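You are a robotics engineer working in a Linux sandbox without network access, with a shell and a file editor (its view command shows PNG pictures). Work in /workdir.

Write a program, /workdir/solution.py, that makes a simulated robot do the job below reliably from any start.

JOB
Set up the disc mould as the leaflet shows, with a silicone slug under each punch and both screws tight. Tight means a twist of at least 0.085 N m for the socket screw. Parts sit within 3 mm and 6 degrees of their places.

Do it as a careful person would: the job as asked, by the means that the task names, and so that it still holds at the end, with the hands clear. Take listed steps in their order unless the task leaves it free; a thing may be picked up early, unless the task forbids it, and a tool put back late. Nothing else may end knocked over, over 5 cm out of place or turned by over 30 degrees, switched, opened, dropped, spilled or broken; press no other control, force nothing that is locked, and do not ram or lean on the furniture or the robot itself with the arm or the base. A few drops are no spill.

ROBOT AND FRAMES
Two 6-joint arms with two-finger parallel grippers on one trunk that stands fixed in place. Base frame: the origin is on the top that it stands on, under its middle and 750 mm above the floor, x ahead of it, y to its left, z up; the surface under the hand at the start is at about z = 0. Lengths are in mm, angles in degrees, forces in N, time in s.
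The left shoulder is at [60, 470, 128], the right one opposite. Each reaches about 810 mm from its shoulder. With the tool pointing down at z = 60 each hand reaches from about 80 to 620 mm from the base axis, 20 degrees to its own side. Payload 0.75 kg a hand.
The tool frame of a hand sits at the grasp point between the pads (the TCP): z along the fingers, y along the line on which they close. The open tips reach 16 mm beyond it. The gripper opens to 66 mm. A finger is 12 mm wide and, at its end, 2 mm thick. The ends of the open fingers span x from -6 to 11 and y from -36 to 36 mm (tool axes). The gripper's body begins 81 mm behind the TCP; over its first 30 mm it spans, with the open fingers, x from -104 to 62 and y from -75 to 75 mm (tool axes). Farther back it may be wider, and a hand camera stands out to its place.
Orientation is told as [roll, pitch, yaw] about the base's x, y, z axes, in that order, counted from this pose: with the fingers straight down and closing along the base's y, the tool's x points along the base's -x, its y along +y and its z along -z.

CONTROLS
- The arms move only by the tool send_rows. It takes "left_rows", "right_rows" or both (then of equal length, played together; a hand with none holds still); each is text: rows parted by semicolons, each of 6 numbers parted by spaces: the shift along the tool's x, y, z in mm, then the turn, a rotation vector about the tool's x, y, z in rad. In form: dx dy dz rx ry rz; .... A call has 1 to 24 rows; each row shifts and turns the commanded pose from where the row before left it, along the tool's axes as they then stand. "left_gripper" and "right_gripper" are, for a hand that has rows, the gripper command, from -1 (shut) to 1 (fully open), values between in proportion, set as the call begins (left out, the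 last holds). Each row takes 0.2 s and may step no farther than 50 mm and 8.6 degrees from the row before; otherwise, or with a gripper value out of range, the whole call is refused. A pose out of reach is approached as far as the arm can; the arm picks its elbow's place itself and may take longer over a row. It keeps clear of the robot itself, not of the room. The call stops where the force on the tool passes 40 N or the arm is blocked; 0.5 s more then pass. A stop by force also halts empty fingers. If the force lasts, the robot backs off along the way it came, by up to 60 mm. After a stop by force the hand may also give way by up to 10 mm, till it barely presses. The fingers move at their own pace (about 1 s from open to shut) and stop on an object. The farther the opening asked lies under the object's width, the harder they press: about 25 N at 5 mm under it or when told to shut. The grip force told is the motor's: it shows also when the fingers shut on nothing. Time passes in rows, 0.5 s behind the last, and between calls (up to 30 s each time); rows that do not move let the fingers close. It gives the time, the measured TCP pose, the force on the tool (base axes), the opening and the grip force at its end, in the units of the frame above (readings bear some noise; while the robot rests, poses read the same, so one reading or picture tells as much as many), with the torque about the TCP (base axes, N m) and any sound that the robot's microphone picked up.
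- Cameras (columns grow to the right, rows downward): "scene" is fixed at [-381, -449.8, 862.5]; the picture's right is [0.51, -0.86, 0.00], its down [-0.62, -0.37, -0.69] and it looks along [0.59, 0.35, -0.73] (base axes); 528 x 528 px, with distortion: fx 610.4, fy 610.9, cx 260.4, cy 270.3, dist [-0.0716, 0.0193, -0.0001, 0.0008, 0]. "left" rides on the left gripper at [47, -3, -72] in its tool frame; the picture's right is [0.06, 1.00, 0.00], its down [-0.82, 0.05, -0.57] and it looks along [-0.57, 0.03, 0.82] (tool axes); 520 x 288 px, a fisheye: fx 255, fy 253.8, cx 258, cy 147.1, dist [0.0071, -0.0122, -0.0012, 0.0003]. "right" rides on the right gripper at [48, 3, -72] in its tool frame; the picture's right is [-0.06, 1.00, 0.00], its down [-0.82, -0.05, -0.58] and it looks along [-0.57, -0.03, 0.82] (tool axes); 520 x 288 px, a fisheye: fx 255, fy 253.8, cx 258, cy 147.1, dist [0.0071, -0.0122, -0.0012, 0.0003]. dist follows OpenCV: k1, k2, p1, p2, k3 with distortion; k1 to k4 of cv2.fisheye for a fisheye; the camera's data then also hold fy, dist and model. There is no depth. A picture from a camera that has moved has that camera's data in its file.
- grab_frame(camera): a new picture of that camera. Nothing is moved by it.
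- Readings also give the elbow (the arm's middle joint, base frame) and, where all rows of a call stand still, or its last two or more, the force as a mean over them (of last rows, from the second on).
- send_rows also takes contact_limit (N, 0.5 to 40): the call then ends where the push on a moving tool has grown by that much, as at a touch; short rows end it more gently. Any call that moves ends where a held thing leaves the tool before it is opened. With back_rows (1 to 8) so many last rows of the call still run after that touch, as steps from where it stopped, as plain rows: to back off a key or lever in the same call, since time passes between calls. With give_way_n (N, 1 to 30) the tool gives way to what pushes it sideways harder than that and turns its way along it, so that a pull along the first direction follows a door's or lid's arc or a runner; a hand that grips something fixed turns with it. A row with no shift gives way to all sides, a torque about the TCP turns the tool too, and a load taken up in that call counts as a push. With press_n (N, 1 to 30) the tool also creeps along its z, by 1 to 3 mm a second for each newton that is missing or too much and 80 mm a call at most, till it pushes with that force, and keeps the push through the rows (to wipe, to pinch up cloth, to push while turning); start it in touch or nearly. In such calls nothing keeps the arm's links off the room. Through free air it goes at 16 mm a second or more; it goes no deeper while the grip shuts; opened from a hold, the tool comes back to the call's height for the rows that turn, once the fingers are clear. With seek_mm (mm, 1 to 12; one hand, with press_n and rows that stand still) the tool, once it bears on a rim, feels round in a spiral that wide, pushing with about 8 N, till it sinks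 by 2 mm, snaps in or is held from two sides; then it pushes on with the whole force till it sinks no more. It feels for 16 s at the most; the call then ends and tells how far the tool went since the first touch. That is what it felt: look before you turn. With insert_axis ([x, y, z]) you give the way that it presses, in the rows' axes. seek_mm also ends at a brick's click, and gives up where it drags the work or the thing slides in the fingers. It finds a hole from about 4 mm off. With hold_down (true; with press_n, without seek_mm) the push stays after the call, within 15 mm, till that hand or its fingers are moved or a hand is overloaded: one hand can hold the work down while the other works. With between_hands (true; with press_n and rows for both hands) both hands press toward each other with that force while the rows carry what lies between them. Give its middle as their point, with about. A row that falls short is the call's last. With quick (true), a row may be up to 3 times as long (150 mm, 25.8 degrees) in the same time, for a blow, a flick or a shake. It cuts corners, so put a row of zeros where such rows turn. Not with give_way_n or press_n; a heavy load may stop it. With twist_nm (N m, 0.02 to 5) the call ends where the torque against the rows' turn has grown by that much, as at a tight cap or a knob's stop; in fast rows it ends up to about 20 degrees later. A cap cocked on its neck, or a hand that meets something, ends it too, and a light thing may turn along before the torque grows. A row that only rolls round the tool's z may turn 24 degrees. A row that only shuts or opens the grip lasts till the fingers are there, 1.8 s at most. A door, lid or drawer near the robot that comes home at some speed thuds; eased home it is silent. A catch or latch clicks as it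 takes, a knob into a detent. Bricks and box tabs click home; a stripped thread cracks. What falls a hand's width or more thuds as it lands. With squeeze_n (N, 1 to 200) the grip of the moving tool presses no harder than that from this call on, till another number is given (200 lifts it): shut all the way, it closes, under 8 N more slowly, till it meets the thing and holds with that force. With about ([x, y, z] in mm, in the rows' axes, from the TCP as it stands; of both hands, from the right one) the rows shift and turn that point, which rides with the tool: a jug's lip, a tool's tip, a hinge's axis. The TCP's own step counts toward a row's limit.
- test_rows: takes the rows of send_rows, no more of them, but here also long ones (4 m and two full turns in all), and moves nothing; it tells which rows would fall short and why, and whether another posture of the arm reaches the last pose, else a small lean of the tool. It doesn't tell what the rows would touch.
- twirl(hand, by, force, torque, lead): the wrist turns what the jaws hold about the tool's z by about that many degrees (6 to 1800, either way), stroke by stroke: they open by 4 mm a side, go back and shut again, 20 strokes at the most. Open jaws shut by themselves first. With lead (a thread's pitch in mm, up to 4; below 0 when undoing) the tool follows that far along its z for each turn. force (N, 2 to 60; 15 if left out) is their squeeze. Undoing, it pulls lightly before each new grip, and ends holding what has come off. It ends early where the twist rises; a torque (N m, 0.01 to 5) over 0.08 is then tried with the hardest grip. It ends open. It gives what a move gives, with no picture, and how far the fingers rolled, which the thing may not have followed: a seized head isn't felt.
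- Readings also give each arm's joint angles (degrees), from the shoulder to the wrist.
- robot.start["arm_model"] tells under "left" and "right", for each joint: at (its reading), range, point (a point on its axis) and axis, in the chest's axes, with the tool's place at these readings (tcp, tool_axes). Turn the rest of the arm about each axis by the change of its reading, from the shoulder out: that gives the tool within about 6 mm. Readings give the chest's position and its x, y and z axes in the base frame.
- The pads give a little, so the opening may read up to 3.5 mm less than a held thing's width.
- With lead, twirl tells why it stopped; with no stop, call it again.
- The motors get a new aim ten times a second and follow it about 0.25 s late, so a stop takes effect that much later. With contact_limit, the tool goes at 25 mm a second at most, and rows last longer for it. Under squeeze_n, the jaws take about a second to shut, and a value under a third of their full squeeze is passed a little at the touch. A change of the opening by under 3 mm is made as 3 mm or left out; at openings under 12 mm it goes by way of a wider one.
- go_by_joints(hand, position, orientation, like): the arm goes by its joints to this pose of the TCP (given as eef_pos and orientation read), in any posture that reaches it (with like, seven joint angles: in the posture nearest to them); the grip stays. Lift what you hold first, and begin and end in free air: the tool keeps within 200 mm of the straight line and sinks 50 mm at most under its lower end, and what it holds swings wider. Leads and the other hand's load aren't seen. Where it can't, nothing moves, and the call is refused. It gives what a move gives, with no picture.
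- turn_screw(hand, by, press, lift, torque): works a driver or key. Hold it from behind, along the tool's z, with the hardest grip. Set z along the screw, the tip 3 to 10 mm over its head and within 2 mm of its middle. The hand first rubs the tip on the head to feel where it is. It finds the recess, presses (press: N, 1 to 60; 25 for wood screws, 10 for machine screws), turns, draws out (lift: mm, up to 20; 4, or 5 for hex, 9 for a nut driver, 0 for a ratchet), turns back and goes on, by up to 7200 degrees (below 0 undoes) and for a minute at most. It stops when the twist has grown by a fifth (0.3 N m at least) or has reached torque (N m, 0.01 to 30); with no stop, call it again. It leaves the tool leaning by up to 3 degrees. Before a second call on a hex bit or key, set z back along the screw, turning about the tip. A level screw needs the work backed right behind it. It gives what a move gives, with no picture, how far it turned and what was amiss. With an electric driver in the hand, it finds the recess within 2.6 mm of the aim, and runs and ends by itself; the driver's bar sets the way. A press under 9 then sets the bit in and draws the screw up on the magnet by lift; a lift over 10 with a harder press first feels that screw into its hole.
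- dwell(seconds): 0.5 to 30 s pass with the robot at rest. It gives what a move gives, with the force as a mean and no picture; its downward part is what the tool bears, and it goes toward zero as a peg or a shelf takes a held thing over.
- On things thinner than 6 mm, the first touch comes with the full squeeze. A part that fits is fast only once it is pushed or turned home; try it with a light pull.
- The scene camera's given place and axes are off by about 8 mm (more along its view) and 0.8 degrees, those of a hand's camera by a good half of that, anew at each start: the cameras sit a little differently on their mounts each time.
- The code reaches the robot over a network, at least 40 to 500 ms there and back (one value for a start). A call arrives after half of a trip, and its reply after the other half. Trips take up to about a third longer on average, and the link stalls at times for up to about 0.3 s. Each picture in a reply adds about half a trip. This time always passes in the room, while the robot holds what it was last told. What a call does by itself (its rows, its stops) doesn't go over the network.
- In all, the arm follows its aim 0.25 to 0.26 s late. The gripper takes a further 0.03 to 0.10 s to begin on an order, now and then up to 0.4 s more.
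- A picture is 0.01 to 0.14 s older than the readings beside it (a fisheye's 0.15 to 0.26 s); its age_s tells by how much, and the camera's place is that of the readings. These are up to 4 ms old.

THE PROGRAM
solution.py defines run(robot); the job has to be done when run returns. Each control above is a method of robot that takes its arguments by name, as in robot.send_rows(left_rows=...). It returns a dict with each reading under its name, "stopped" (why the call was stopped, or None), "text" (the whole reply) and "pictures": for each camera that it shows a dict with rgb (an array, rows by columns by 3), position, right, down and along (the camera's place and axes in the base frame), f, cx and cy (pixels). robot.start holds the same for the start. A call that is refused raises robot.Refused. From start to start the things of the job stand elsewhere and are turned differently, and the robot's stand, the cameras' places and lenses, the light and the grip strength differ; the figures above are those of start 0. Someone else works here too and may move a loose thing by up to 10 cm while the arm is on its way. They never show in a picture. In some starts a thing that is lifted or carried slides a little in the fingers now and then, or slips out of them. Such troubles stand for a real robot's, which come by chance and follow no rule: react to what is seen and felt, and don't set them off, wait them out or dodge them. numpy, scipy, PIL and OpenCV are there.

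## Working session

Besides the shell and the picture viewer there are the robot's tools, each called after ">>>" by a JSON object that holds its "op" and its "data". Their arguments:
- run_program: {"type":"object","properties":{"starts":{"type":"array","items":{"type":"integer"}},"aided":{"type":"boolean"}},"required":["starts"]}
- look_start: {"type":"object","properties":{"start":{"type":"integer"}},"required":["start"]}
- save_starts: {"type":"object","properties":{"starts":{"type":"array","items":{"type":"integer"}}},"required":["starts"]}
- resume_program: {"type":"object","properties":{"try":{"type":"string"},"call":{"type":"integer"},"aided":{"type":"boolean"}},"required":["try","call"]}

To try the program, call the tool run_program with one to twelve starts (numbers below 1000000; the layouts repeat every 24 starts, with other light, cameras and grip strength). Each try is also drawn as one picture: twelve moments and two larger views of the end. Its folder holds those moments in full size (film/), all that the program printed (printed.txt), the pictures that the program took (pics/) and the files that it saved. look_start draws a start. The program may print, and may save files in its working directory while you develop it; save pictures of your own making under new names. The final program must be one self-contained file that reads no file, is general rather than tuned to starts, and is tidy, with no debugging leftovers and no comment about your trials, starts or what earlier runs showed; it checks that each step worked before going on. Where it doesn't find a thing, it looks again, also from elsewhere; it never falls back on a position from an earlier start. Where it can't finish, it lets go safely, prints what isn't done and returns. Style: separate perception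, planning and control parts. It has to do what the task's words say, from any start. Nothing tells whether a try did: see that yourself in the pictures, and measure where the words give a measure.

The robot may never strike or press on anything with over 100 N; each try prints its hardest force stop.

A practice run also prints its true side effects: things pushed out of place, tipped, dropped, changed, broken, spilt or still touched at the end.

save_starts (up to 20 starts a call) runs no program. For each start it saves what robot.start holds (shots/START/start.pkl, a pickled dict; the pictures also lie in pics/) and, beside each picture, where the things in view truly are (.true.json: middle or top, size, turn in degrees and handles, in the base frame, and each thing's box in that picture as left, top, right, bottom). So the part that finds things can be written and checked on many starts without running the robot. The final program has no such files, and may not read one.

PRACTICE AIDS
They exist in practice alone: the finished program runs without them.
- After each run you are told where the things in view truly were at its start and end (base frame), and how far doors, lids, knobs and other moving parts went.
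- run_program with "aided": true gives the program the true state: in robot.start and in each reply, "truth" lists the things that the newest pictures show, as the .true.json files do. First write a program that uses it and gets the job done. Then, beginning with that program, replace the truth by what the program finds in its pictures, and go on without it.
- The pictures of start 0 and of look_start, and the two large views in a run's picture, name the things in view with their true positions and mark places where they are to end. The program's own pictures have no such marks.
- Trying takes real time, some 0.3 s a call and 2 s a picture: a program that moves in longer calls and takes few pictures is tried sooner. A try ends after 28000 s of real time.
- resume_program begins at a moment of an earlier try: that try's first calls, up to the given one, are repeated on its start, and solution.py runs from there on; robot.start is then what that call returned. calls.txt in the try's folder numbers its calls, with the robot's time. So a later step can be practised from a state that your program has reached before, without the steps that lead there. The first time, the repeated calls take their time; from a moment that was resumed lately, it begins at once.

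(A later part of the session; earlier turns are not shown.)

```bash
cd /workdir && cat build.sh && wc -l src/* dev/*
```

```text
#!/bin/bash
# usage: build.sh [dev script]  -> solution.py
cd /workdir
if [ -n "$1" ]; then cat src/[0-8]*.py dev/devlib.py "$1" > solution.py; else cat src/*.py > solution.py; fi
python -m py_compile solution.py && wc -l solution.py
    81 src/00_head.py
   285 src/10_shapes.py
   160 src/20_picture.py
   115 src/22_calib.py
   167 src/24_find.py
   247 src/26_bench.py
    81 src/30_kin.py
   246 src/32_plan.py
   154 src/50_hand.py
    93 src/52_insert.py
   328 src/60_fitter.py
    14 src/70_job.py
    34 dev/base0.py
    40 dev/base1.py
    31 dev/base2.py
    48 dev/bol.py
    18 dev/common.py
    27 dev/cover.py
    23 dev/cstat.py
    43 dev/devlib.py
    38 dev/e1.py
    16 dev/e10.py
    40 dev/e11.py
    22 dev/e12.py
    21 dev/e13.py
    31 dev/e14.py
    20 dev/e15.py
    20 dev/e2.py
    29 dev/e3.py
    62 dev/e4.py
    63 dev/e4lib.py
    18 dev/e5.py
    20 dev/e6.py
    18 dev/e7.py
    29 dev/e8.py
    25 dev/e9.py
    55 dev/fing.py
    23 dev/kin.py
    21 dev/lagview.py
    44 dev/meas.py
    50 dev/off.py
     9 dev/r1.py
    18 dev/r2.py
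    37 dev/survey_dev.py
    25 dev/t1.py
    28 dev/t2.py
    33 dev/util.py
    67 dev/vis0.py
  3117 total
```

```bash
cd /workdir && cat src/00_head.py src/10_shapes.py src/20_picture.py
```

```text
"""Sets up the disc mould: inserts, retainer plate, screws, slugs, punches, pillars, press plate, thermometer.

Parts of the file:
  shapes      what the parts and the robot measure
  perception  shapes fitted to the pictures of the hand cameras, and the arms calibrated from them
  planning    kinematics, clearances, choice of grasps and paths
  control     moves, grips and insertions
  job         the leaflet's steps, each one checked

Lengths are in mm. Poses are 4 x 4 matrices; a_b is the pose of frame b in frame a.
"""
import copy
import itertools
from dataclasses import dataclass, field

import cv2
import numpy as np
from numpy.linalg import inv, norm
from scipy.spatial.transform import Rotation

UP = np.array([0.0, 0.0, 1.0])
TOOL_DOWN = np.diag([-1.0, 1.0, -1.0])


class Trouble(Exception):
    """A step did not work."""


def pose(position=(0, 0, 0), rotation=None):
    matrix = np.eye(4)
    matrix[:3, 3] = position
    if rotation is not None:
        matrix[:3, :3] = rotation
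    return matrix


def turn(rotvec):
    return cv2.Rodrigues(np.array(rotvec, float))[0]


def rotvec_of(rotation):
    return Rotation.from_matrix(rotation).as_rotvec()


def flat_pose(x, y, yaw=0.0, z=0.0):
    """An upright pose; yaw in degrees."""
    return pose((x, y, z), turn(UP * np.radians(yaw)))


def yaw_of(matrix):
    return np.degrees(np.arctan2(matrix[1, 0], matrix[0, 0]))


def tilt_of(matrix):
    return np.degrees(np.arccos(np.clip(matrix[2, 2], -1, 1)))


def wrap(degrees, period=360.0):
    return (degrees + period / 2) % period - period / 2


def step_pose(step):
    """The pose of a shift and a rotation vector."""
    return pose(step[:3], turn(step[3:6]))


def step_of(matrix):
    return np.r_[matrix[:3, 3], rotvec_of(matrix[:3, :3])]


def pose_gap(a, b):
    """Shift and turn, in their parent's axes, that take pose b to pose a."""
    return np.r_[a[:3, 3] - b[:3, 3], rotvec_of(a[:3, :3] @ b[:3, :3].T)]


def shifted(matrix, shift):
    return pose(shift) @ matrix


def carry(matrix, points):
    return np.asarray(points, float) @ matrix[:3, :3].T + matrix[:3, 3]


# ======================================================================================================
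# Shapes
# ======================================================================================================

def ring(x, y, z, radius, count):
    """Points and tangents of a level circle."""
    angle = (np.arange(count) + 0.5) * 2 * np.pi / count
    cos, sin, one = np.cos(angle), np.sin(angle), np.ones(count)
    return np.c_[x + radius * cos, y + radius * sin, z * one], np.c_[-sin, cos, 0 * one]


def line(start, end, count):
    """Points and tangents of a straight edge."""
    start, span = np.array(start, float), np.subtract(end, start, dtype=float)
    share = (np.arange(count) + 0.5) / count
    return start + share[:, None] * span, np.tile(span / norm(span), (count, 1))


def join(curves):
    return np.vstack([c[0] for c in curves]), np.vstack([c[1] for c in curves])


def sight_span(start, end, low, high):
    """The shares of sight lines, from start to end, between which one coordinate lies within low..high."""
    run = np.where(np.abs(end - start) < 1e-9, 1e-9, end - start)
    a, b = (low - start) / run, (high - start) / run
    return np.minimum(a, b), np.maximum(a, b)


@dataclass(frozen=True)
class Round:
    """A turned part, standing on z = 0: cylinders (radius, from z, to z), and the radius of a bore in its top.

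    Its rests are the tilts at which it may lie once it has fallen over.
    """
    name: str
    colour: str
    steps: tuple
    bore: float = 0.0
    rests: tuple = ()

    @property
    def height(self):
        return self.steps[-1][2]

    @property
    def radius(self):
        return max(step[0] for step in self.steps)

    def top_edges(self):
        radii = [r for r in (self.steps[-1][0], self.bore) if r]
        return join([ring(0, 0, self.height, r, 24) for r in radii])

    def edges(self, eye):
        """The edges that an eye at this place of the part's frame can see."""
        curves = [ring(0, 0, self.height, self.bore, 36)] if self.bore else []
        bearing, distance = np.arctan2(eye[1], eye[0]), norm(eye[:2])
        for radius, low, high in self.steps:
            count = int(np.clip(4 * radius, 20, 48))
            curves += [ring(0, 0, low, radius, count), ring(0, 0, high, radius, count)]
            if distance > 1.3 * radius:
                for angle in bearing + np.arccos(radius / distance) * np.array([-1, 1]):
                    x, y = radius * np.cos(angle), radius * np.sin(angle)
                    curves.append(line((x, y, low), (x, y, high), int(np.clip((high - low) / 2.5, 2, 30))))
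        points, tangents = join(curves)
        seen = ~self.hides(points, eye, -0.05)
        return points[seen], tangents[seen]

    def hides(self, points, eye, swell):
        hidden = np.zeros(len(points), bool)
        run = (eye - points)[:, :2]
        nearest = -(points[:, :2] * run).sum(1) / ((run ** 2).sum(1) + 1e-9)
        for radius, low, high in self.steps:
            first, last = sight_span(points[:, 2], eye[2], low - swell, high + swell)
            first, last = np.maximum(first, 0), np.minimum(last, 1)
            share = np.clip(nearest, first, np.maximum(first, last))
            hidden |= (first < last) & (norm(points[:, :2] + share[:, None] * run, axis=1) < radius + swell)
        return hidden

    def face(self):
        """Points of the top face."""
        outer = self.steps[-1][0]
        radii = [(outer + self.bore) / 2] if self.bore else [0.3 * outer, 0.65 * outer]
        return join([ring(0, 0, self.height, r, 16) for r in radii])[0]

    def surround(self, margin):
        """Points of the ground around it."""
        return ring(0, 0, 0, self.radius + margin, 24)[0]

    def skin(self):
        """Points all over it."""
        return np.vstack([ring(0, 0, z, r, 8)[0] for r, low, high in self.steps
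                          for z in np.linspace(low, high, int((high - low) / 15) + 2)])

    def distance(self, points):
        out = norm(points[:, :2], axis=1)
        return np.min([np.hypot(np.maximum(out - r, 0), np.maximum(np.maximum(low - points[:, 2], points[:, 2] - high), 0))
                       for r, low, high in self.steps], axis=0)


@dataclass(frozen=True)
class Block:
    """A flat part, lying on z = 0 about its middle, with holes (x, y, radius) in its top."""
    name: str
    colour: str
    length: float
    width: float
    height: float
    holes: tuple = ()
    rests = ()

    def corners(self, z, margin=0.0):
        x, y = self.length / 2 + margin, self.width / 2 + margin
        return np.array([(x, y, z), (-x, y, z), (-x, -y, z), (x, -y, z)])

    def rim(self, z, spacing, margin=0.0):
        corners = self.corners(z, margin)
        return [line(a, b, int(norm(b - a) / spacing) + 1) for a, b in zip(corners, np.roll(corners, -1, 0))]

    def top_edges(self):
        return join(self.rim(self.height, 8) + [ring(x, y, self.height, r, 16) for x, y, r in self.holes if r > 5])

    def edges(self, eye):
        return join(self.rim(self.height, 3.5)
                    + [ring(x, y, self.height, r, int(np.clip(3.5 * r, 12, 40))) for x, y, r in self.holes])

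    def hides(self, points, eye, swell):
        half = np.array([self.length, self.width, self.height]) / 2
        middle = UP * half
        first, last = sight_span(points, eye, middle - half - swell, middle + half + swell)
        return np.maximum(first.max(1), 0) < np.minimum(last.min(1), 1)

    def face(self):
        x, y = np.meshgrid(np.linspace(-0.46, 0.46, 13) * self.length, np.linspace(-0.38, 0.38, 4) * self.width)
        points = np.c_[x.ravel(), y.ravel(), np.full(x.size, self.height)]
        for x, y, radius in self.holes:
            points = points[norm(points[:, :2] - (x, y), axis=1) > radius + 2]
        return points

    def surround(self, margin):
        return join(self.rim(0, 15, margin))[0]

    def skin(self):
        return join(self.rim(0, 20) + self.rim(self.height, 20) + [(self.corners(0), self.corners(0))])[0]

    def distance(self, points):
        half = np.array([self.length, self.width, self.height]) / 2
        return norm(np.maximum(np.abs(points - UP * half) - half, 0), axis=1)


@dataclass(frozen=True)
class Stack:
    """Things that are put together and seen as one."""
    members: tuple

    def edges(self, eye):
        curves = []
        for member in self.members:
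            points, tangents = member.shape.edges(carry(inv(member.pose), eye))
            points, tangents = carry(member.pose, points), tangents @ member.pose[:3, :3].T
            seen = ~hidden_by([other for other in self.members if other is not member], points, eye)
            curves.append((points[seen], tangents[seen]))
        return join(curves)


def hidden_by(things, points, eye, swell=0.7):
    hidden = np.zeros(len(points), bool)
    for thing in things:
        own = inv(thing.pose)
        hidden |= thing.shape.hides(carry(own, points), carry(own, eye), swell)
    return hidden


def holes(places, radius, shift=0.0):
    return tuple((x + shift, y, radius) for x, y in places)


# Places in the bolster's frame; its x runs toward the thermometer's end.
POCKETS = ((-48.0, 0.0), (-12.0, 0.0), (24.0, 0.0))
SCREW_HOLES = ((-80.0, -13.0), (56.0, 13.0))
PILLAR_HOLES = ((-80.0, 13.0), (56.0, -13.0))
THERMOMETER_HOLE = (88.0, 0.0)
PLATE_MIDDLE = (-12.0, 0.0)

BOLSTER = Block("bolster", "steel", 200.0, 66.0, 28.0, holes(POCKETS, 15.2) + holes(PILLAR_HOLES, 6.1)
                + holes(SCREW_HOLES, 2.6) + holes([THERMOMETER_HOLE], 3.0))
RETAINER = Block("retainer plate", "red", 160.0, 50.0, 12.0, holes(POCKETS, 12.9, 12) + holes(PILLAR_HOLES, 6.6, 12)
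                 + holes(SCREW_HOLES, 3.4, 12))
PRESS_PLATE = Block("press plate", "blue", 160.0, 50.0, 12.0, holes(PILLAR_HOLES, 6.8, 12))
RACK = Block("rack", "beige", 240.0, 40.0, 26.0)
INSERT = Round("insert", "steel", ((14.75, 0.0, 18.3), (12.25, 18.3, 39.6)), bore=9.0, rests=(90, 180))
SLUG = Round("slug", "white", ((8.3, 1.0, 10.3),), rests=(90,))
PUNCH = Round("punch", "brass", ((8.4, 0.0, 16.0), (11.95, 16.0, 26.7)), rests=(76, 180))
SCREW = Round("screw", "black", ((2.5, 0.0, 19.0), (4.65, 19.0, 26.0)), rests=(83, 180))
PILLAR = Round("pillar", "steel", ((5.85, 0.0, 79.3),), rests=(90,))
THERMOMETER = Round("thermometer", "white", ((2.9, 0.0, 37.5), (14.6, 37.5, 46.5)), rests=(73, 90, 180))
KEY_STAND = Block("key's stand", "beige", 60.0, 45.0, 18.0)
KEY_ROOM = Block("hex key", "black", 130.0, 50.0, 23.0)
RACK_SLOTS = ((SCREW, -99.5, 13.0), (SCREW, -57.5, 13.0), (PILLAR, -10.0, 4.0), (PILLAR, 40.0, 4.0),
              (THERMOMETER, 98.0, 4.0))
RACKED = (SCREW, PILLAR, THERMOMETER)
BORE_BOTTOM, SLUG_THICKNESS, SLUG_TOP_RADIUS = 20.0, 11.0, 7.6
LEAFLET_WIDTH, LEAFLET_HEIGHT, LEAFLET_LEAN = 400.0, 300.0, 22.0

# The point of the tool, between the fingertips, at which parts are gripped.
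PINCH = np.array([3.0, 0.0, 15.5])


class Fingers:
    """The fingers in the tool's frame. Their y is counted outward from the half opening."""

    TIP_NEAR = np.array([8.47, 0.22, 16.7])
    TIP_FAR = np.array([-1.52, -0.09, 15.76])
    ROOT_FAR = np.array([-21.83, 5.59, -40.0])
    BACK_NEAR = np.array([17.15, 22.87, -30.0])

    def __init__(self, opening):
        self.opening = opening

    def both(self, points):
        return [np.multiply(points, (1, side, 1)) + (0, side * self.opening / 2, 0) for side in (-1, 1)]

    def edges(self, eye):
        curves = []
        for near, far, root, back in self.both([self.TIP_NEAR, self.TIP_FAR, self.ROOT_FAR, self.BACK_NEAR]):
            curves += [line(0.85 * near + 0.15 * far, 0.15 * near + 0.85 * far, 8), line(far, root, 30),
                       line(near, 0.4 * near + 0.6 * back, 24)]
        return join(curves)

    def outlines(self):
        """For each finger, its outline from the back over the tip to the root."""
        near, far, root, back = self.TIP_NEAR, self.TIP_FAR, self.ROOT_FAR, self.BACK_NEAR
        return self.both([back, (back + near) / 2, near, far, (far + root) / 2, root, 1.3 * root - 0.3 * far])


@dataclass(eq=False)
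class Thing:
    """A shape at a pose."""
    shape: object
    pose: np.ndarray

    @property
    def place(self):
        return self.pose[:3, 3]

    @property
    def middle(self):
        return carry(self.pose, UP * self.shape.height / 2)

    @property
    def fallen(self):
        return tilt_of(self.pose) > 45

    def seen_from(self, frame):
        return Thing(self.shape, inv(frame) @ self.pose)


def tilted(shape, middle, yaw, tilt):
    """The pose of a part with its middle at this place, and its top tilted toward this yaw."""
    return flat_pose(*middle[:2], yaw, middle[2]) @ pose(rotation=turn((0, np.radians(tilt), 0))) @ pose(-UP * shape.height / 2)


def resting(shape, place, yaw, tilt):
    """The pose of a part that rests on the bench with its middle over this place."""
    if not tilt:
        return flat_pose(*place[:2], yaw)
    sunk = tilted(shape, (*place[:2], 0), yaw, tilt)
    return shifted(sunk, -UP * carry(sunk, [(r, 0, z) for r, low, high in shape.steps for z in (low, high)])[:, 2].min())


def rest_of(shape, matrix):
    """The middle, yaw and tilt of the nearest pose in which a part can rest. A turned part that stands has no yaw."""
    tilt = min((0, *shape.rests), key=lambda rest: abs(rest - tilt_of(matrix)))
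    lies = np.degrees(np.arctan2(matrix[1, 2], matrix[0, 2])) if tilt % 180 else 0.0
    return Thing(shape, matrix).middle, yaw_of(matrix) if isinstance(shape, Block) else lies, tilt


def at_rest(shape, matrix):
    return tilted(shape, *rest_of(shape, matrix))


def on_bench(shape, matrix):
    return resting(shape, *rest_of(shape, matrix))


# ======================================================================================================
# Perception: pictures, and shapes fitted to their edges
# ======================================================================================================

class Picture:
    """A picture of a hand camera, with the arm's joints and the fingers' opening at that moment."""

    def __init__(self, data, side, joints, opening):
        self.side, self.joints, self.opening = side, joints, opening
        self.focal = np.array([data["f"], data["fy"]])
        self.centre = np.array([data["cx"], data["cy"]])
        self.distortion = np.asarray(data["dist"], float)
        self.rgb = cv2.GaussianBlur(np.asarray(data["rgb"], np.float32), (0, 0), 0.7)
        rows, columns = self.rgb.shape[:2]
        self.lens = np.zeros((rows, columns), np.uint8)
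        cv2.circle(self.lens, (columns // 2, rows // 2), columns // 2 - 4, 1, -1)
        self.lens[:3] = self.lens[-3:] = 0
        self.clear = self.lens

    def bend(self, angle):
        k, square = self.distortion, angle ** 2
        return 1 + square * (k[0] + square * (k[1] + square * (k[2] + square * k[3])))

    def project(self, points):
        out = np.hypot(points[..., 0], points[..., 1]) + 1e-9
        angle = np.minimum(np.arctan2(out, points[..., 2]), 1.6)
        return self.centre + self.focal * points[..., :2] * (angle * self.bend(angle) / out)[..., None]

    def rays(self, pixels):
        flat = (pixels - self.centre) / self.focal
        bent = norm(flat, axis=-1, keepdims=True) + 1e-9
        angle = bent
        for _ in range(5):
            angle = bent / self.bend(angle)
        return np.concatenate([flat / bent * np.sin(angle), np.cos(angle)], axis=-1)

    def mask_fingers(self, tool_camera):
        covered = np.zeros_like(self.lens)
        rows, columns = covered.shape
        for outline, edge in zip(Fingers(self.opening).outlines(), (-40, columns + 40)):
            pixels = self.project(carry(inv(tool_camera), outline))
            knuckle = pixels[0, 1] - 14
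            pixels = np.r_[pixels, [(edge, rows + 100), (edge, knuckle), (pixels[0, 0], knuckle)]]
            cv2.fillPoly(covered, [np.round(pixels).astype(np.int32)], 1)
        self.clear = self.lens * (cv2.dilate(covered, np.ones((5, 5))) == 0)

    def shows(self, pixels):
        column, row = np.round(pixels[..., 0]).astype(int), np.round(pixels[..., 1]).astype(int)
        rows, columns = self.clear.shape
        return self.clear[np.clip(row, 0, rows - 1), np.clip(column, 0, columns - 1)] > 0

    def sample(self, pixels, image=None):
        """Values at pixels, which come as rows of points."""
        pixels = np.asarray(pixels, np.float32)
        return cv2.remap(self.rgb if image is None else image, pixels[..., 0], pixels[..., 1], cv2.INTER_CUBIC,
                         borderMode=cv2.BORDER_REPLICATE)

    def edges_across(self, pixels, normals, reach, keep=3):
        """Offsets along the normals, and strengths (0 to 1), of the strongest edges near each pixel."""
        offsets = np.arange(-np.ceil(reach) - 1, np.ceil(reach) + 1.01, 0.5)
        tangents = normals[:, ::-1] * (1, -1)
        profile = np.mean([self.sample((pixels + side * tangents)[:, None] + offsets[:, None] * normals[:, None])
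                           for side in (-1, 0, 1)], axis=0)
        slope = norm(profile[:, 2:] - profile[:, :-2], axis=2)
        before, here, after = slope[:, :-2], slope[:, 1:-1], slope[:, 2:]
        peaks = np.where((here > before) & (here >= after), here, 0)
        within = np.clip(0.5 * (before - after) / np.minimum(before - 2 * here + after, -1e-6), -0.5, 0.5)
        best = np.argsort(-peaks, axis=1)[:, :keep]
        strength = np.take_along_axis(peaks, best, 1) ** 2
        return offsets[2:-2][best] + 0.5 * np.take_along_axis(within, best, 1), strength / (strength + 7.0 ** 2)


@dataclass
class Fit:
    """A part's pose in the camera's frame. The information is that of a small step in the part's own frame."""
    pose: np.ndarray
    score: float = 0.0
    seen: float = 0.0
    information: np.ndarray = field(default_factory=lambda: np.zeros((6, 6)))


def spread(shift, degrees):
    """The covariance of a small step, from standard deviations."""
    return np.diag(np.r_[np.broadcast_to(shift, 3), np.radians(np.broadcast_to(degrees, 3))] ** 2)


def adjoint(a_b):
    """Maps a small step in frame b to the same motion as a step in frame a."""
    rotation = a_b[:3, :3]
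    return np.block([[rotation, np.cross(a_b[:3, 3], rotation.T).T], [np.zeros((3, 3)), rotation]])


def spread_in(a_b, covariance):
    """A covariance given in frame b, seen in frame a."""
    return adjoint(a_b) @ covariance @ adjoint(a_b).T


def pixels_and_normals(picture, camera_part, points, tangents):
    pixels = picture.project(carry(camera_part, points))
    along = picture.project(carry(camera_part, points + 0.1 * tangents)) - pixels
    return pixels, along[:, ::-1] * (1, -1) / (norm(along, axis=1, keepdims=True) + 1e-12)


def visible_edges(picture, shape, camera_part, blockers):
    """The shape's edge points that the picture shows, their pixels and normals, and their share of all its edges."""
    points, tangents = shape.edges(inv(camera_part)[:3, 3])
    pixels, normals = pixels_and_normals(picture, camera_part, points, tangents)
    seen = picture.shows(pixels) & ~hidden_by(blockers, carry(camera_part, points), np.zeros(3))
    return points[seen], pixels[seen], normals[seen], seen.sum() / max(len(seen), 1)


COARSE = (7.0, 5.0, 3.5, 2.2, 1.4, 1.0, 0.8)
FINE = (3.0, 2.0, 1.3, 0.9, 0.8)


def fit_shape(picture, shape, guess, covariance, widths=FINE, blockers=(), start=None):
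    """Moves a shape from its guessed pose until its edges lie on the picture's, searching ever more narrowly.

    The covariance tells how far the guess may be off. Blockers are things in the camera's frame that hide edges.
    """
    current, prior = guess if start is None else start, inv(covariance)
    nudges = np.array([0.01] * 3 + [1e-4] * 3)
    for width in widths:
        points, pixels, normals, seen = visible_edges(picture, shape, current, blockers)
        if len(points) < 10:
            return Fit(current)
        offsets, strength = picture.edges_across(pixels, normals, max(3.0, 2 * width))

        def slide(at):
            return ((picture.project(carry(at, points)) - pixels) * normals).sum(1)

        slopes = np.stack([slide(current @ step_pose(step)) for step in np.diag(nudges)], 1) / nudges
        for _ in range(3):
            misses = offsets - slide(current)[:, None]
            weights = strength * np.exp(-0.5 * (misses / width) ** 2)
            weights /= (weights.sum(1, keepdims=True) + 0.15) * (1.5 * width) ** 2
            information = slopes.T @ (slopes * weights.sum(1)[:, None])
            pull = slopes.T @ (weights * misses).sum(1) - prior @ step_of(inv(guess) @ current)
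            current = current @ step_pose(np.linalg.solve(information + prior, pull))
    return Fit(current, (strength * np.exp(-0.5 * misses ** 2)).max(1).mean(), seen, information)


def fit_around(picture, shape, guess, covariance, offsets, widths=FINE, blockers=()):
    """The best fit among those that start from these offsets of the guess, given in the part's frame."""
    fits = [fit_shape(picture, shape, guess, covariance, widths, blockers, guess @ offset) for offset in offsets]
    return max(fits, key=lambda fit: fit.score * min(fit.seen, 0.5))


def star(radius, count=6):
    """No shift, and shifts of this length in all level directions."""
    return [pose()] + [pose(shift) for shift in ring(0, 0, 0, radius, count)[0]]


def fit_resting(picture, camera, thing, covariance, offsets, widths, blockers, shape=None):
    """Fits a thing of the base frame. Covariance and offsets are given in level axes at its middle."""
    level = inv(thing.pose) @ pose(thing.middle)
    return fit_around(picture, shape or thing.shape, inv(camera) @ thing.pose, spread_in(level, covariance),
                      [level @ offset @ inv(level) for offset in offsets], widths, blockers)
```

```bash
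cd /workdir && cat src/22_calib.py src/24_find.py
```

```text
# ======================================================================================================
# Perception: where the hands truly are
# ======================================================================================================

MOUNT_SPREAD = ((4.0, 3.5, 5.5), 0.45)
READING_SPREAD = spread(0.35, 0.12)


def fit_mount(pictures, tool_camera):
    """The camera's true pose on the gripper and its covariance, from the fingers in its pictures."""
    covariance, guess, fingers = spread(*MOUNT_SPREAD), inv(tool_camera), Fingers(pictures[0].opening)
    blend = copy.copy(pictures[0])
    blend.rgb = np.mean([picture.rgb for picture in pictures], axis=0)
    starts = [pose(shift) for shift in itertools.product(range(-12, 13, 4), range(-10, 11, 4), (-10, 0, 10))]
    best = fit_around(blend, fingers, guess, covariance, starts, COARSE)
    if best.score < 0.5:
        raise Trouble("the hand camera does not show the fingers")
    fits = [fit_shape(picture, fingers, guess, covariance, start=best.pose) for picture in pictures]
    best = max(fits, key=lambda fit: fit.score)
    fits = [fit for fit in fits if fit.score > 0.9 * best.score]
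    step = np.mean([step_of(inv(best.pose) @ fit.pose) for fit in fits], axis=0)
    return inv(best.pose @ step_pose(step)), inv(inv(covariance) + 2 * best.information)


@dataclass
class Sighting:
    """A flat part on the bench, as one picture shows it."""
    side: str
    joints: np.ndarray
    fit: Fit
    landmark: Thing


class Calibration:
    """Turns joint readings into true poses. It learns the arms' errors from flat parts seen from several places.

    Per arm it estimates six joint offsets, the sag of shoulder and elbow, and a small step of the camera's mount.
    """

    SIZE = 14

    def __init__(self, arms):
        self.arms = arms
        self.errors = {side: np.zeros(self.SIZE) for side in arms}
        self.mounts, self.priors = {}, {}
        self.sightings = []

    def set_mount(self, side, tool_camera, covariance):
        self.mounts[side] = tool_camera
        prior = np.diag(np.r_[1.2, 0.8, 0.8, 3.0, 1.5, 2.0, 0.5, 0.5, np.ones(6)] ** 2)
        prior[8:, 8:] = covariance
        self.priors[side] = inv(prior)

    def mount(self, side):
        return step_pose(self.errors[side][8:]) @ self.mounts[side]

    def error_map(self, side, joints):
        """The joints' errors per unit of the first eight estimated values."""
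        _, points, _ = self.arms[side].chain(joints)
        levers = [norm((points[4] - points[k])[:2]) / 300 - typical for k, typical in ((1, 1.3), (2, 0.9))]
        return np.c_[np.eye(6), np.eye(6)[:, 1:3] * levers]

    def offset(self, side, joints):
        return self.error_map(side, joints) @ self.errors[side][:8]

    def tool(self, side, joints):
        """The true pose of the tool at these joint readings."""
        return self.arms[side].tool(joints + self.offset(side, joints))

    def camera(self, picture):
        return self.tool(picture.side, picture.joints) @ self.mount(picture.side)

    def joints(self, side, tool):
        """The joint readings at which the tool truly has this pose."""
        true = self.arms[side].joints(tool)
        return true - self.offset(side, true - self.offset(side, true))

    def add(self, picture, fit, landmark):
        self.sightings.append(Sighting(picture.side, picture.joints, fit, landmark))
        for _ in range(2):
            self.improve()

    def improve(self):
        """One Gauss-Newton step on the arms' errors and the landmarks' places."""
        landmarks = list({id(s.landmark): s.landmark for s in self.sightings}.values())
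        first = {side: k * self.SIZE for k, side in enumerate(self.arms)}
        base = self.SIZE * len(self.arms)
        size = base + 3 * len(landmarks)
        normal, pull = 1e-6 * np.eye(size), np.zeros(size)
        for side, prior in self.priors.items():
            own = slice(first[side], first[side] + self.SIZE)
            normal[own, own] += prior
            pull[own] -= prior @ self.errors[side]
        for sighting in self.sightings:
            side, error_map = sighting.side, self.error_map(sighting.side, sighting.joints)
            true = sighting.joints + error_map @ self.errors[side][:8]
            tool_part = self.mount(side) @ sighting.fit.pose
            seen = self.arms[side].tool(true) @ tool_part
            miss = step_of(inv(sighting.landmark.pose) @ seen)
            slopes = np.zeros((6, size))
            by_joints = np.kron(np.eye(2), seen[:3, :3].T) @ self.arms[side].jacobian(true, seen[:3, 3])
            slopes[:, first[side]:first[side] + self.SIZE] = np.c_[by_joints @ error_map, adjoint(inv(tool_part))]
            at = base + 3 * landmarks.index(sighting.landmark)
            slopes[(0, 1, 5), (at, at + 1, at + 2)] = -1
            weight = inv(inv(sighting.fit.information + inv(spread(50, 20))) + spread_in(inv(tool_part), READING_SPREAD))
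            weight /= 1 + miss @ weight @ miss / 60 * (len(self.sightings) > 6)
            normal += slopes.T @ weight @ slopes
            pull -= slopes.T @ weight @ miss
        step = np.linalg.solve(normal, pull)
        for side in self.arms:
            self.errors[side] += step[first[side]:first[side] + self.SIZE]
        for landmark, (x, y, yaw) in zip(landmarks, step[base:].reshape(-1, 3)):
            landmark.pose = landmark.pose @ flat_pose(x, y, np.degrees(yaw))


# ======================================================================================================
# Perception: finding things anywhere in a picture
# ======================================================================================================

BENCH_LOW, BENCH_HIGH = np.array([-130.0, -560.0]), np.array([520.0, 560.0])


def tints(rgb):
    """Red against green, blue against green (both logarithmic), and green."""
    logs = np.log(np.maximum(rgb, 0) + 8)
    return logs[..., 0] - logs[..., 1], logs[..., 2] - logs[..., 1], rgb[..., 1]


def has_colour(rgb, colour):
    red, blue, green = tints(rgb)
    neutral = (np.abs(red) < 0.13) & (np.abs(blue) < 0.16)
    mat = (red < -0.09) & (blue < 0.1)
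    return {"mat": mat,
            "mat or its sheen": mat | ((red < 0.03) & (np.abs(blue) < 0.16) & (green < 140)),
            "steel": neutral & (green > 45),
            "white": neutral & (green > 115),
            "red": red > 0.3,
            "blue": (red < -0.25) & (blue > 0.08),
            "brass": (red > -0.06) & ((blue < -0.25) | (green > 200)),
            "beige": (red > -0.06) & (red < 0.3) & (blue < 0.0) & (green > 70),
            "black": (np.abs(red) < 0.25) & (np.abs(blue) < 0.3)}[colour]


class Overhead:
    """A picture redrawn as a map of one level over the bench. Rows run along x and columns along y."""

    def __init__(self, picture, camera, level, cell):
        reach = 1.7 * (camera[2, 3] - level)
        low, high = np.maximum(camera[:2, 3] - reach, BENCH_LOW), np.minimum(camera[:2, 3] + reach, BENCH_HIGH)
        x, y = np.meshgrid(*[np.arange(a, max(b, a + 20), cell) for a, b in zip(low, high)], indexing="ij")
        self.eye, self.cell, self.points = camera[:3, 3], cell, np.dstack([x, y, np.full(x.shape, level)])
        pixels = picture.project(carry(inv(camera), self.points))
        self.rgb = picture.sample(pixels)
        self.valid = picture.shows(pixels) & (norm(self.points[..., :2] - camera[:2, 3], axis=2) < reach)

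    def edge_field(self, blur):
        """Edges as vectors of doubled angle and of length up to one, so that light and dark may be either way."""
        along_x, along_y = (cv2.Sobel(self.rgb, -1, *order, scale=0.125) for order in ((0, 1), (1, 0)))
        xx, xy, yy = ((a * b).sum(2) for a, b in ((along_x, along_x), (along_x, along_y), (along_y, along_y)))
        weight = cv2.erode(self.valid.astype(np.float32), np.ones((3, 3))) / (xx + yy + 6.0 ** 2)
        return [cv2.GaussianBlur(part * weight, (0, 0), blur) for part in (xx - yy, 2 * xy)]

    def peaks(self, values, least, count):
        """The cells of the highest local maxima."""
        cells = np.argwhere((values > least) & (values == cv2.dilate(values, np.ones((7, 7)))))
        return sorted(map(tuple, cells), key=lambda cell: -values[cell])[:count]

    def busy_places(self, size, others, count):
        """The places that have most edges within about this size, apart from those of the known things."""
        edges = np.maximum(np.hypot(*self.edge_field(0.5)) - 0.25, 0)
        cells = tuple(np.argwhere(edges > 0).T)
        edges[cells] *= ~hidden_by(others, self.points[cells], self.eye, 5.0)
        density = cv2.GaussianBlur(edges, (0, 0), size / 3 / self.cell)
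        return [self.points[cell] for cell in self.peaks(density, 0.3 / size, count)]

    def matches(self, shape, count, blur=0.7):
        """The upright poses at which the edges of the shape's top match best."""
        field_parts, valid = self.edge_field(blur), self.valid.astype(np.float32)
        points, tangents = shape.top_edges()
        half = int(norm(points[:, :2], axis=1).max() / self.cell) + 2
        best, best_yaw = np.zeros(valid.shape, np.float32), np.zeros(valid.shape)
        for yaw in np.arange(0.0, 360.0 if shape is BOLSTER else 180.0, 4.0) if isinstance(shape, Block) else [0.0]:
            cells = np.round(carry(flat_pose(0, 0, yaw), points)[:, :2] / self.cell).astype(int) + half
            doubled = 2 * (np.arctan2(tangents[:, 1], tangents[:, 0]) + np.radians(yaw + 90))
            sums = []
            for image, weights in zip([*field_parts, valid], (np.cos(doubled), np.sin(doubled), 1.0)):
                kernel = np.zeros((2 * half + 1, 2 * half + 1), np.float32)
                np.add.at(kernel, tuple(cells.T), weights)
                sums.append(cv2.filter2D(image, -1, kernel / len(points), borderType=cv2.BORDER_CONSTANT))
            score = (sums[0] + sums[1]) / np.maximum(sums[2], 0.7)
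            best, best_yaw = np.maximum(best, score), np.where(score > best, yaw, best_yaw)
        return [flat_pose(*self.points[cell][:2], best_yaw[cell], self.points[cell][2] - shape.height)
                for cell in self.peaks(best, 0.22, count)]


def colour_share(picture, points, colour, blockers=()):
    """The share of these points, given in the camera's frame, that show a colour; None if too few are in sight."""
    pixels = picture.project(points)
    seen = picture.shows(pixels) & ~hidden_by(blockers, points, np.zeros(3))
    return has_colour(picture.sample(pixels[seen][None]), colour).mean() if seen.sum() > 5 else None


def has_its_colour(picture, shape, camera_part, blockers, fallen=False):
    """Whether the top has the shape's colour. The side of a fallen part has lights and shades, but is not green."""
    if fallen:
        axis = line(UP, UP * (shape.height - 1), 16)[0]
        mat = colour_share(picture, carry(camera_part, axis), "mat", blockers)
        return mat is not None and mat < 0.5
    return (colour_share(picture, carry(camera_part, shape.face()), shape.colour, blockers) or 0) > 0.5


def looks_like(picture, shape, camera_part, blockers, fallen=False):
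    """Whether a thing has its colour, with the mat around it."""
    if fallen:
        points = join([ring(0, 0, z, shape.radius + 7, 12) for z in (-7, shape.height / 2, shape.height + 7)])[0]
    else:
        points = shape.surround(9)
    around = colour_share(picture, carry(camera_part, points), "mat or its sheen", [*blockers, Thing(shape, camera_part)])
    return has_its_colour(picture, shape, camera_part, blockers, fallen) and (around is None or around > 0.5)


def find_loose(picture, camera, shape, others, rough=False):
    """Fits of all things of one shape that stand on the mat, the best first. Rough is for an uncalibrated arm."""
    flat = isinstance(shape, Block)
    cell = 2.5 if flat else float(np.clip((camera[2, 3] - shape.height) / 220, 0.7, 1.3))
    blockers, found = [other.seen_from(camera) for other in others], []
    for guess in Overhead(picture, camera, shape.height, cell).matches(shape, 5 if flat else 14):
        taken = others + [Thing(shape, camera @ fit.pose) for fit in found]
        if any(thing.shape.distance(carry(inv(thing.pose), guess[None, :3, 3] + 5 * UP))[0] < 7 for thing in taken):
            continue
        guess = inv(camera) @ guess
        if not looks_like(picture, shape, guess, blockers):
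            continue
        covariance = spread_in(inv(guess), spread(9, 3)) if rough else spread((3, 3, 1.5), (0.4, 0.4, 3))
        starts = [pose(), flat_pose(0, 0, 180)] if shape is BOLSTER else [pose()]
        fit = max((fit_around(picture, shape, guess @ start, covariance, star(4, 4) if rough else [pose()],
                              COARSE if flat else FINE, blockers) for start in starts), key=lambda fit: fit.score)
        if fit.score > (0.72 if flat else 0.58) and fit.seen > 0.5 and looks_like(picture, shape, fit.pose, blockers):
            found.append(fit)
    return sorted(found, key=lambda fit: -fit.score)


def find_fallen(picture, camera, shape, others):
    """Fits of the things of one shape that have fallen over on the mat."""
    blockers, found = [other.seen_from(camera) for other in others], []
    for place in Overhead(picture, camera, shape.radius, 1.5).busy_places(max(shape.height, 2 * shape.radius), others, 6):
        guesses = [Thing(shape, resting(shape, place, yaw, tilt)) for tilt in shape.rests
                   for yaw in (range(0, 360, 24) if tilt < 180 else [0])]
        fits = [fit_resting(picture, camera, guess, spread((6, 6, 1), (1, 1, 14)), [pose()], COARSE, blockers)
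                for guess in guesses if looks_like(picture, shape, inv(camera) @ guess.pose, blockers, fallen=True)]
        found += [fit for fit in sorted(fits, key=lambda fit: -fit.score)[:1] if fit.score > 0.58 and fit.seen > 0.5]
    return found


def paper_rim(picture, camera, others):
    """Points of the bench at which, going ahead, the mat gives way to paper."""
    view = Overhead(picture, camera, 0.0, 3.0)
    paper, mat = (has_colour(view.rgb, colour) & view.valid for colour in ("white", "mat"))
    paper |= has_colour(view.rgb, "beige") & (view.rgb[..., 1] > 170) & view.valid
    rim = np.roll(paper, -1, 0) & paper & ~np.roll(paper, 1, 0) & (np.roll(mat, 2, 0) | np.roll(mat, 4, 0))
    points = view.points[rim & (view.points[..., 0] > 180)]
    return points[~hidden_by(others, points, view.eye, 9.0)]


def fit_leaflet(rim):
    """The leaflet on its stand, which leans back from the longest straight part of the rim; None if there is none."""
    best = (25, None, None)
    for yaw in np.arange(-50.0, 50.0, 1.5):
        points = carry(flat_pose(0, 0, -yaw), rim)
        counts = np.convolve(np.bincount(np.clip(points[:, 0] / 3, 0, 400).astype(int), minlength=4), np.ones(4), "same")
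        if counts.max() > best[0]:
            best = (counts.max(), yaw, points[np.abs(points[:, 0] - 3 * counts.argmax()) < 8])
    _, yaw, points = best
    if yaw is None:
        return None
    first, last = np.percentile(points[:, 1], (1, 99))
    width = max(last - first, 2 * LEAFLET_WIDTH - (last - first)) + 30
    foot = flat_pose(0, 0, yaw) @ pose((np.median(points[:, 0]), (first + last) / 2, 0))
    return Thing(Block("leaflet", "white", 80.0, width, LEAFLET_HEIGHT),
                 foot @ pose(rotation=turn((0, np.radians(LEAFLET_LEAN), 0))) @ pose((40, 0, 0)))
```

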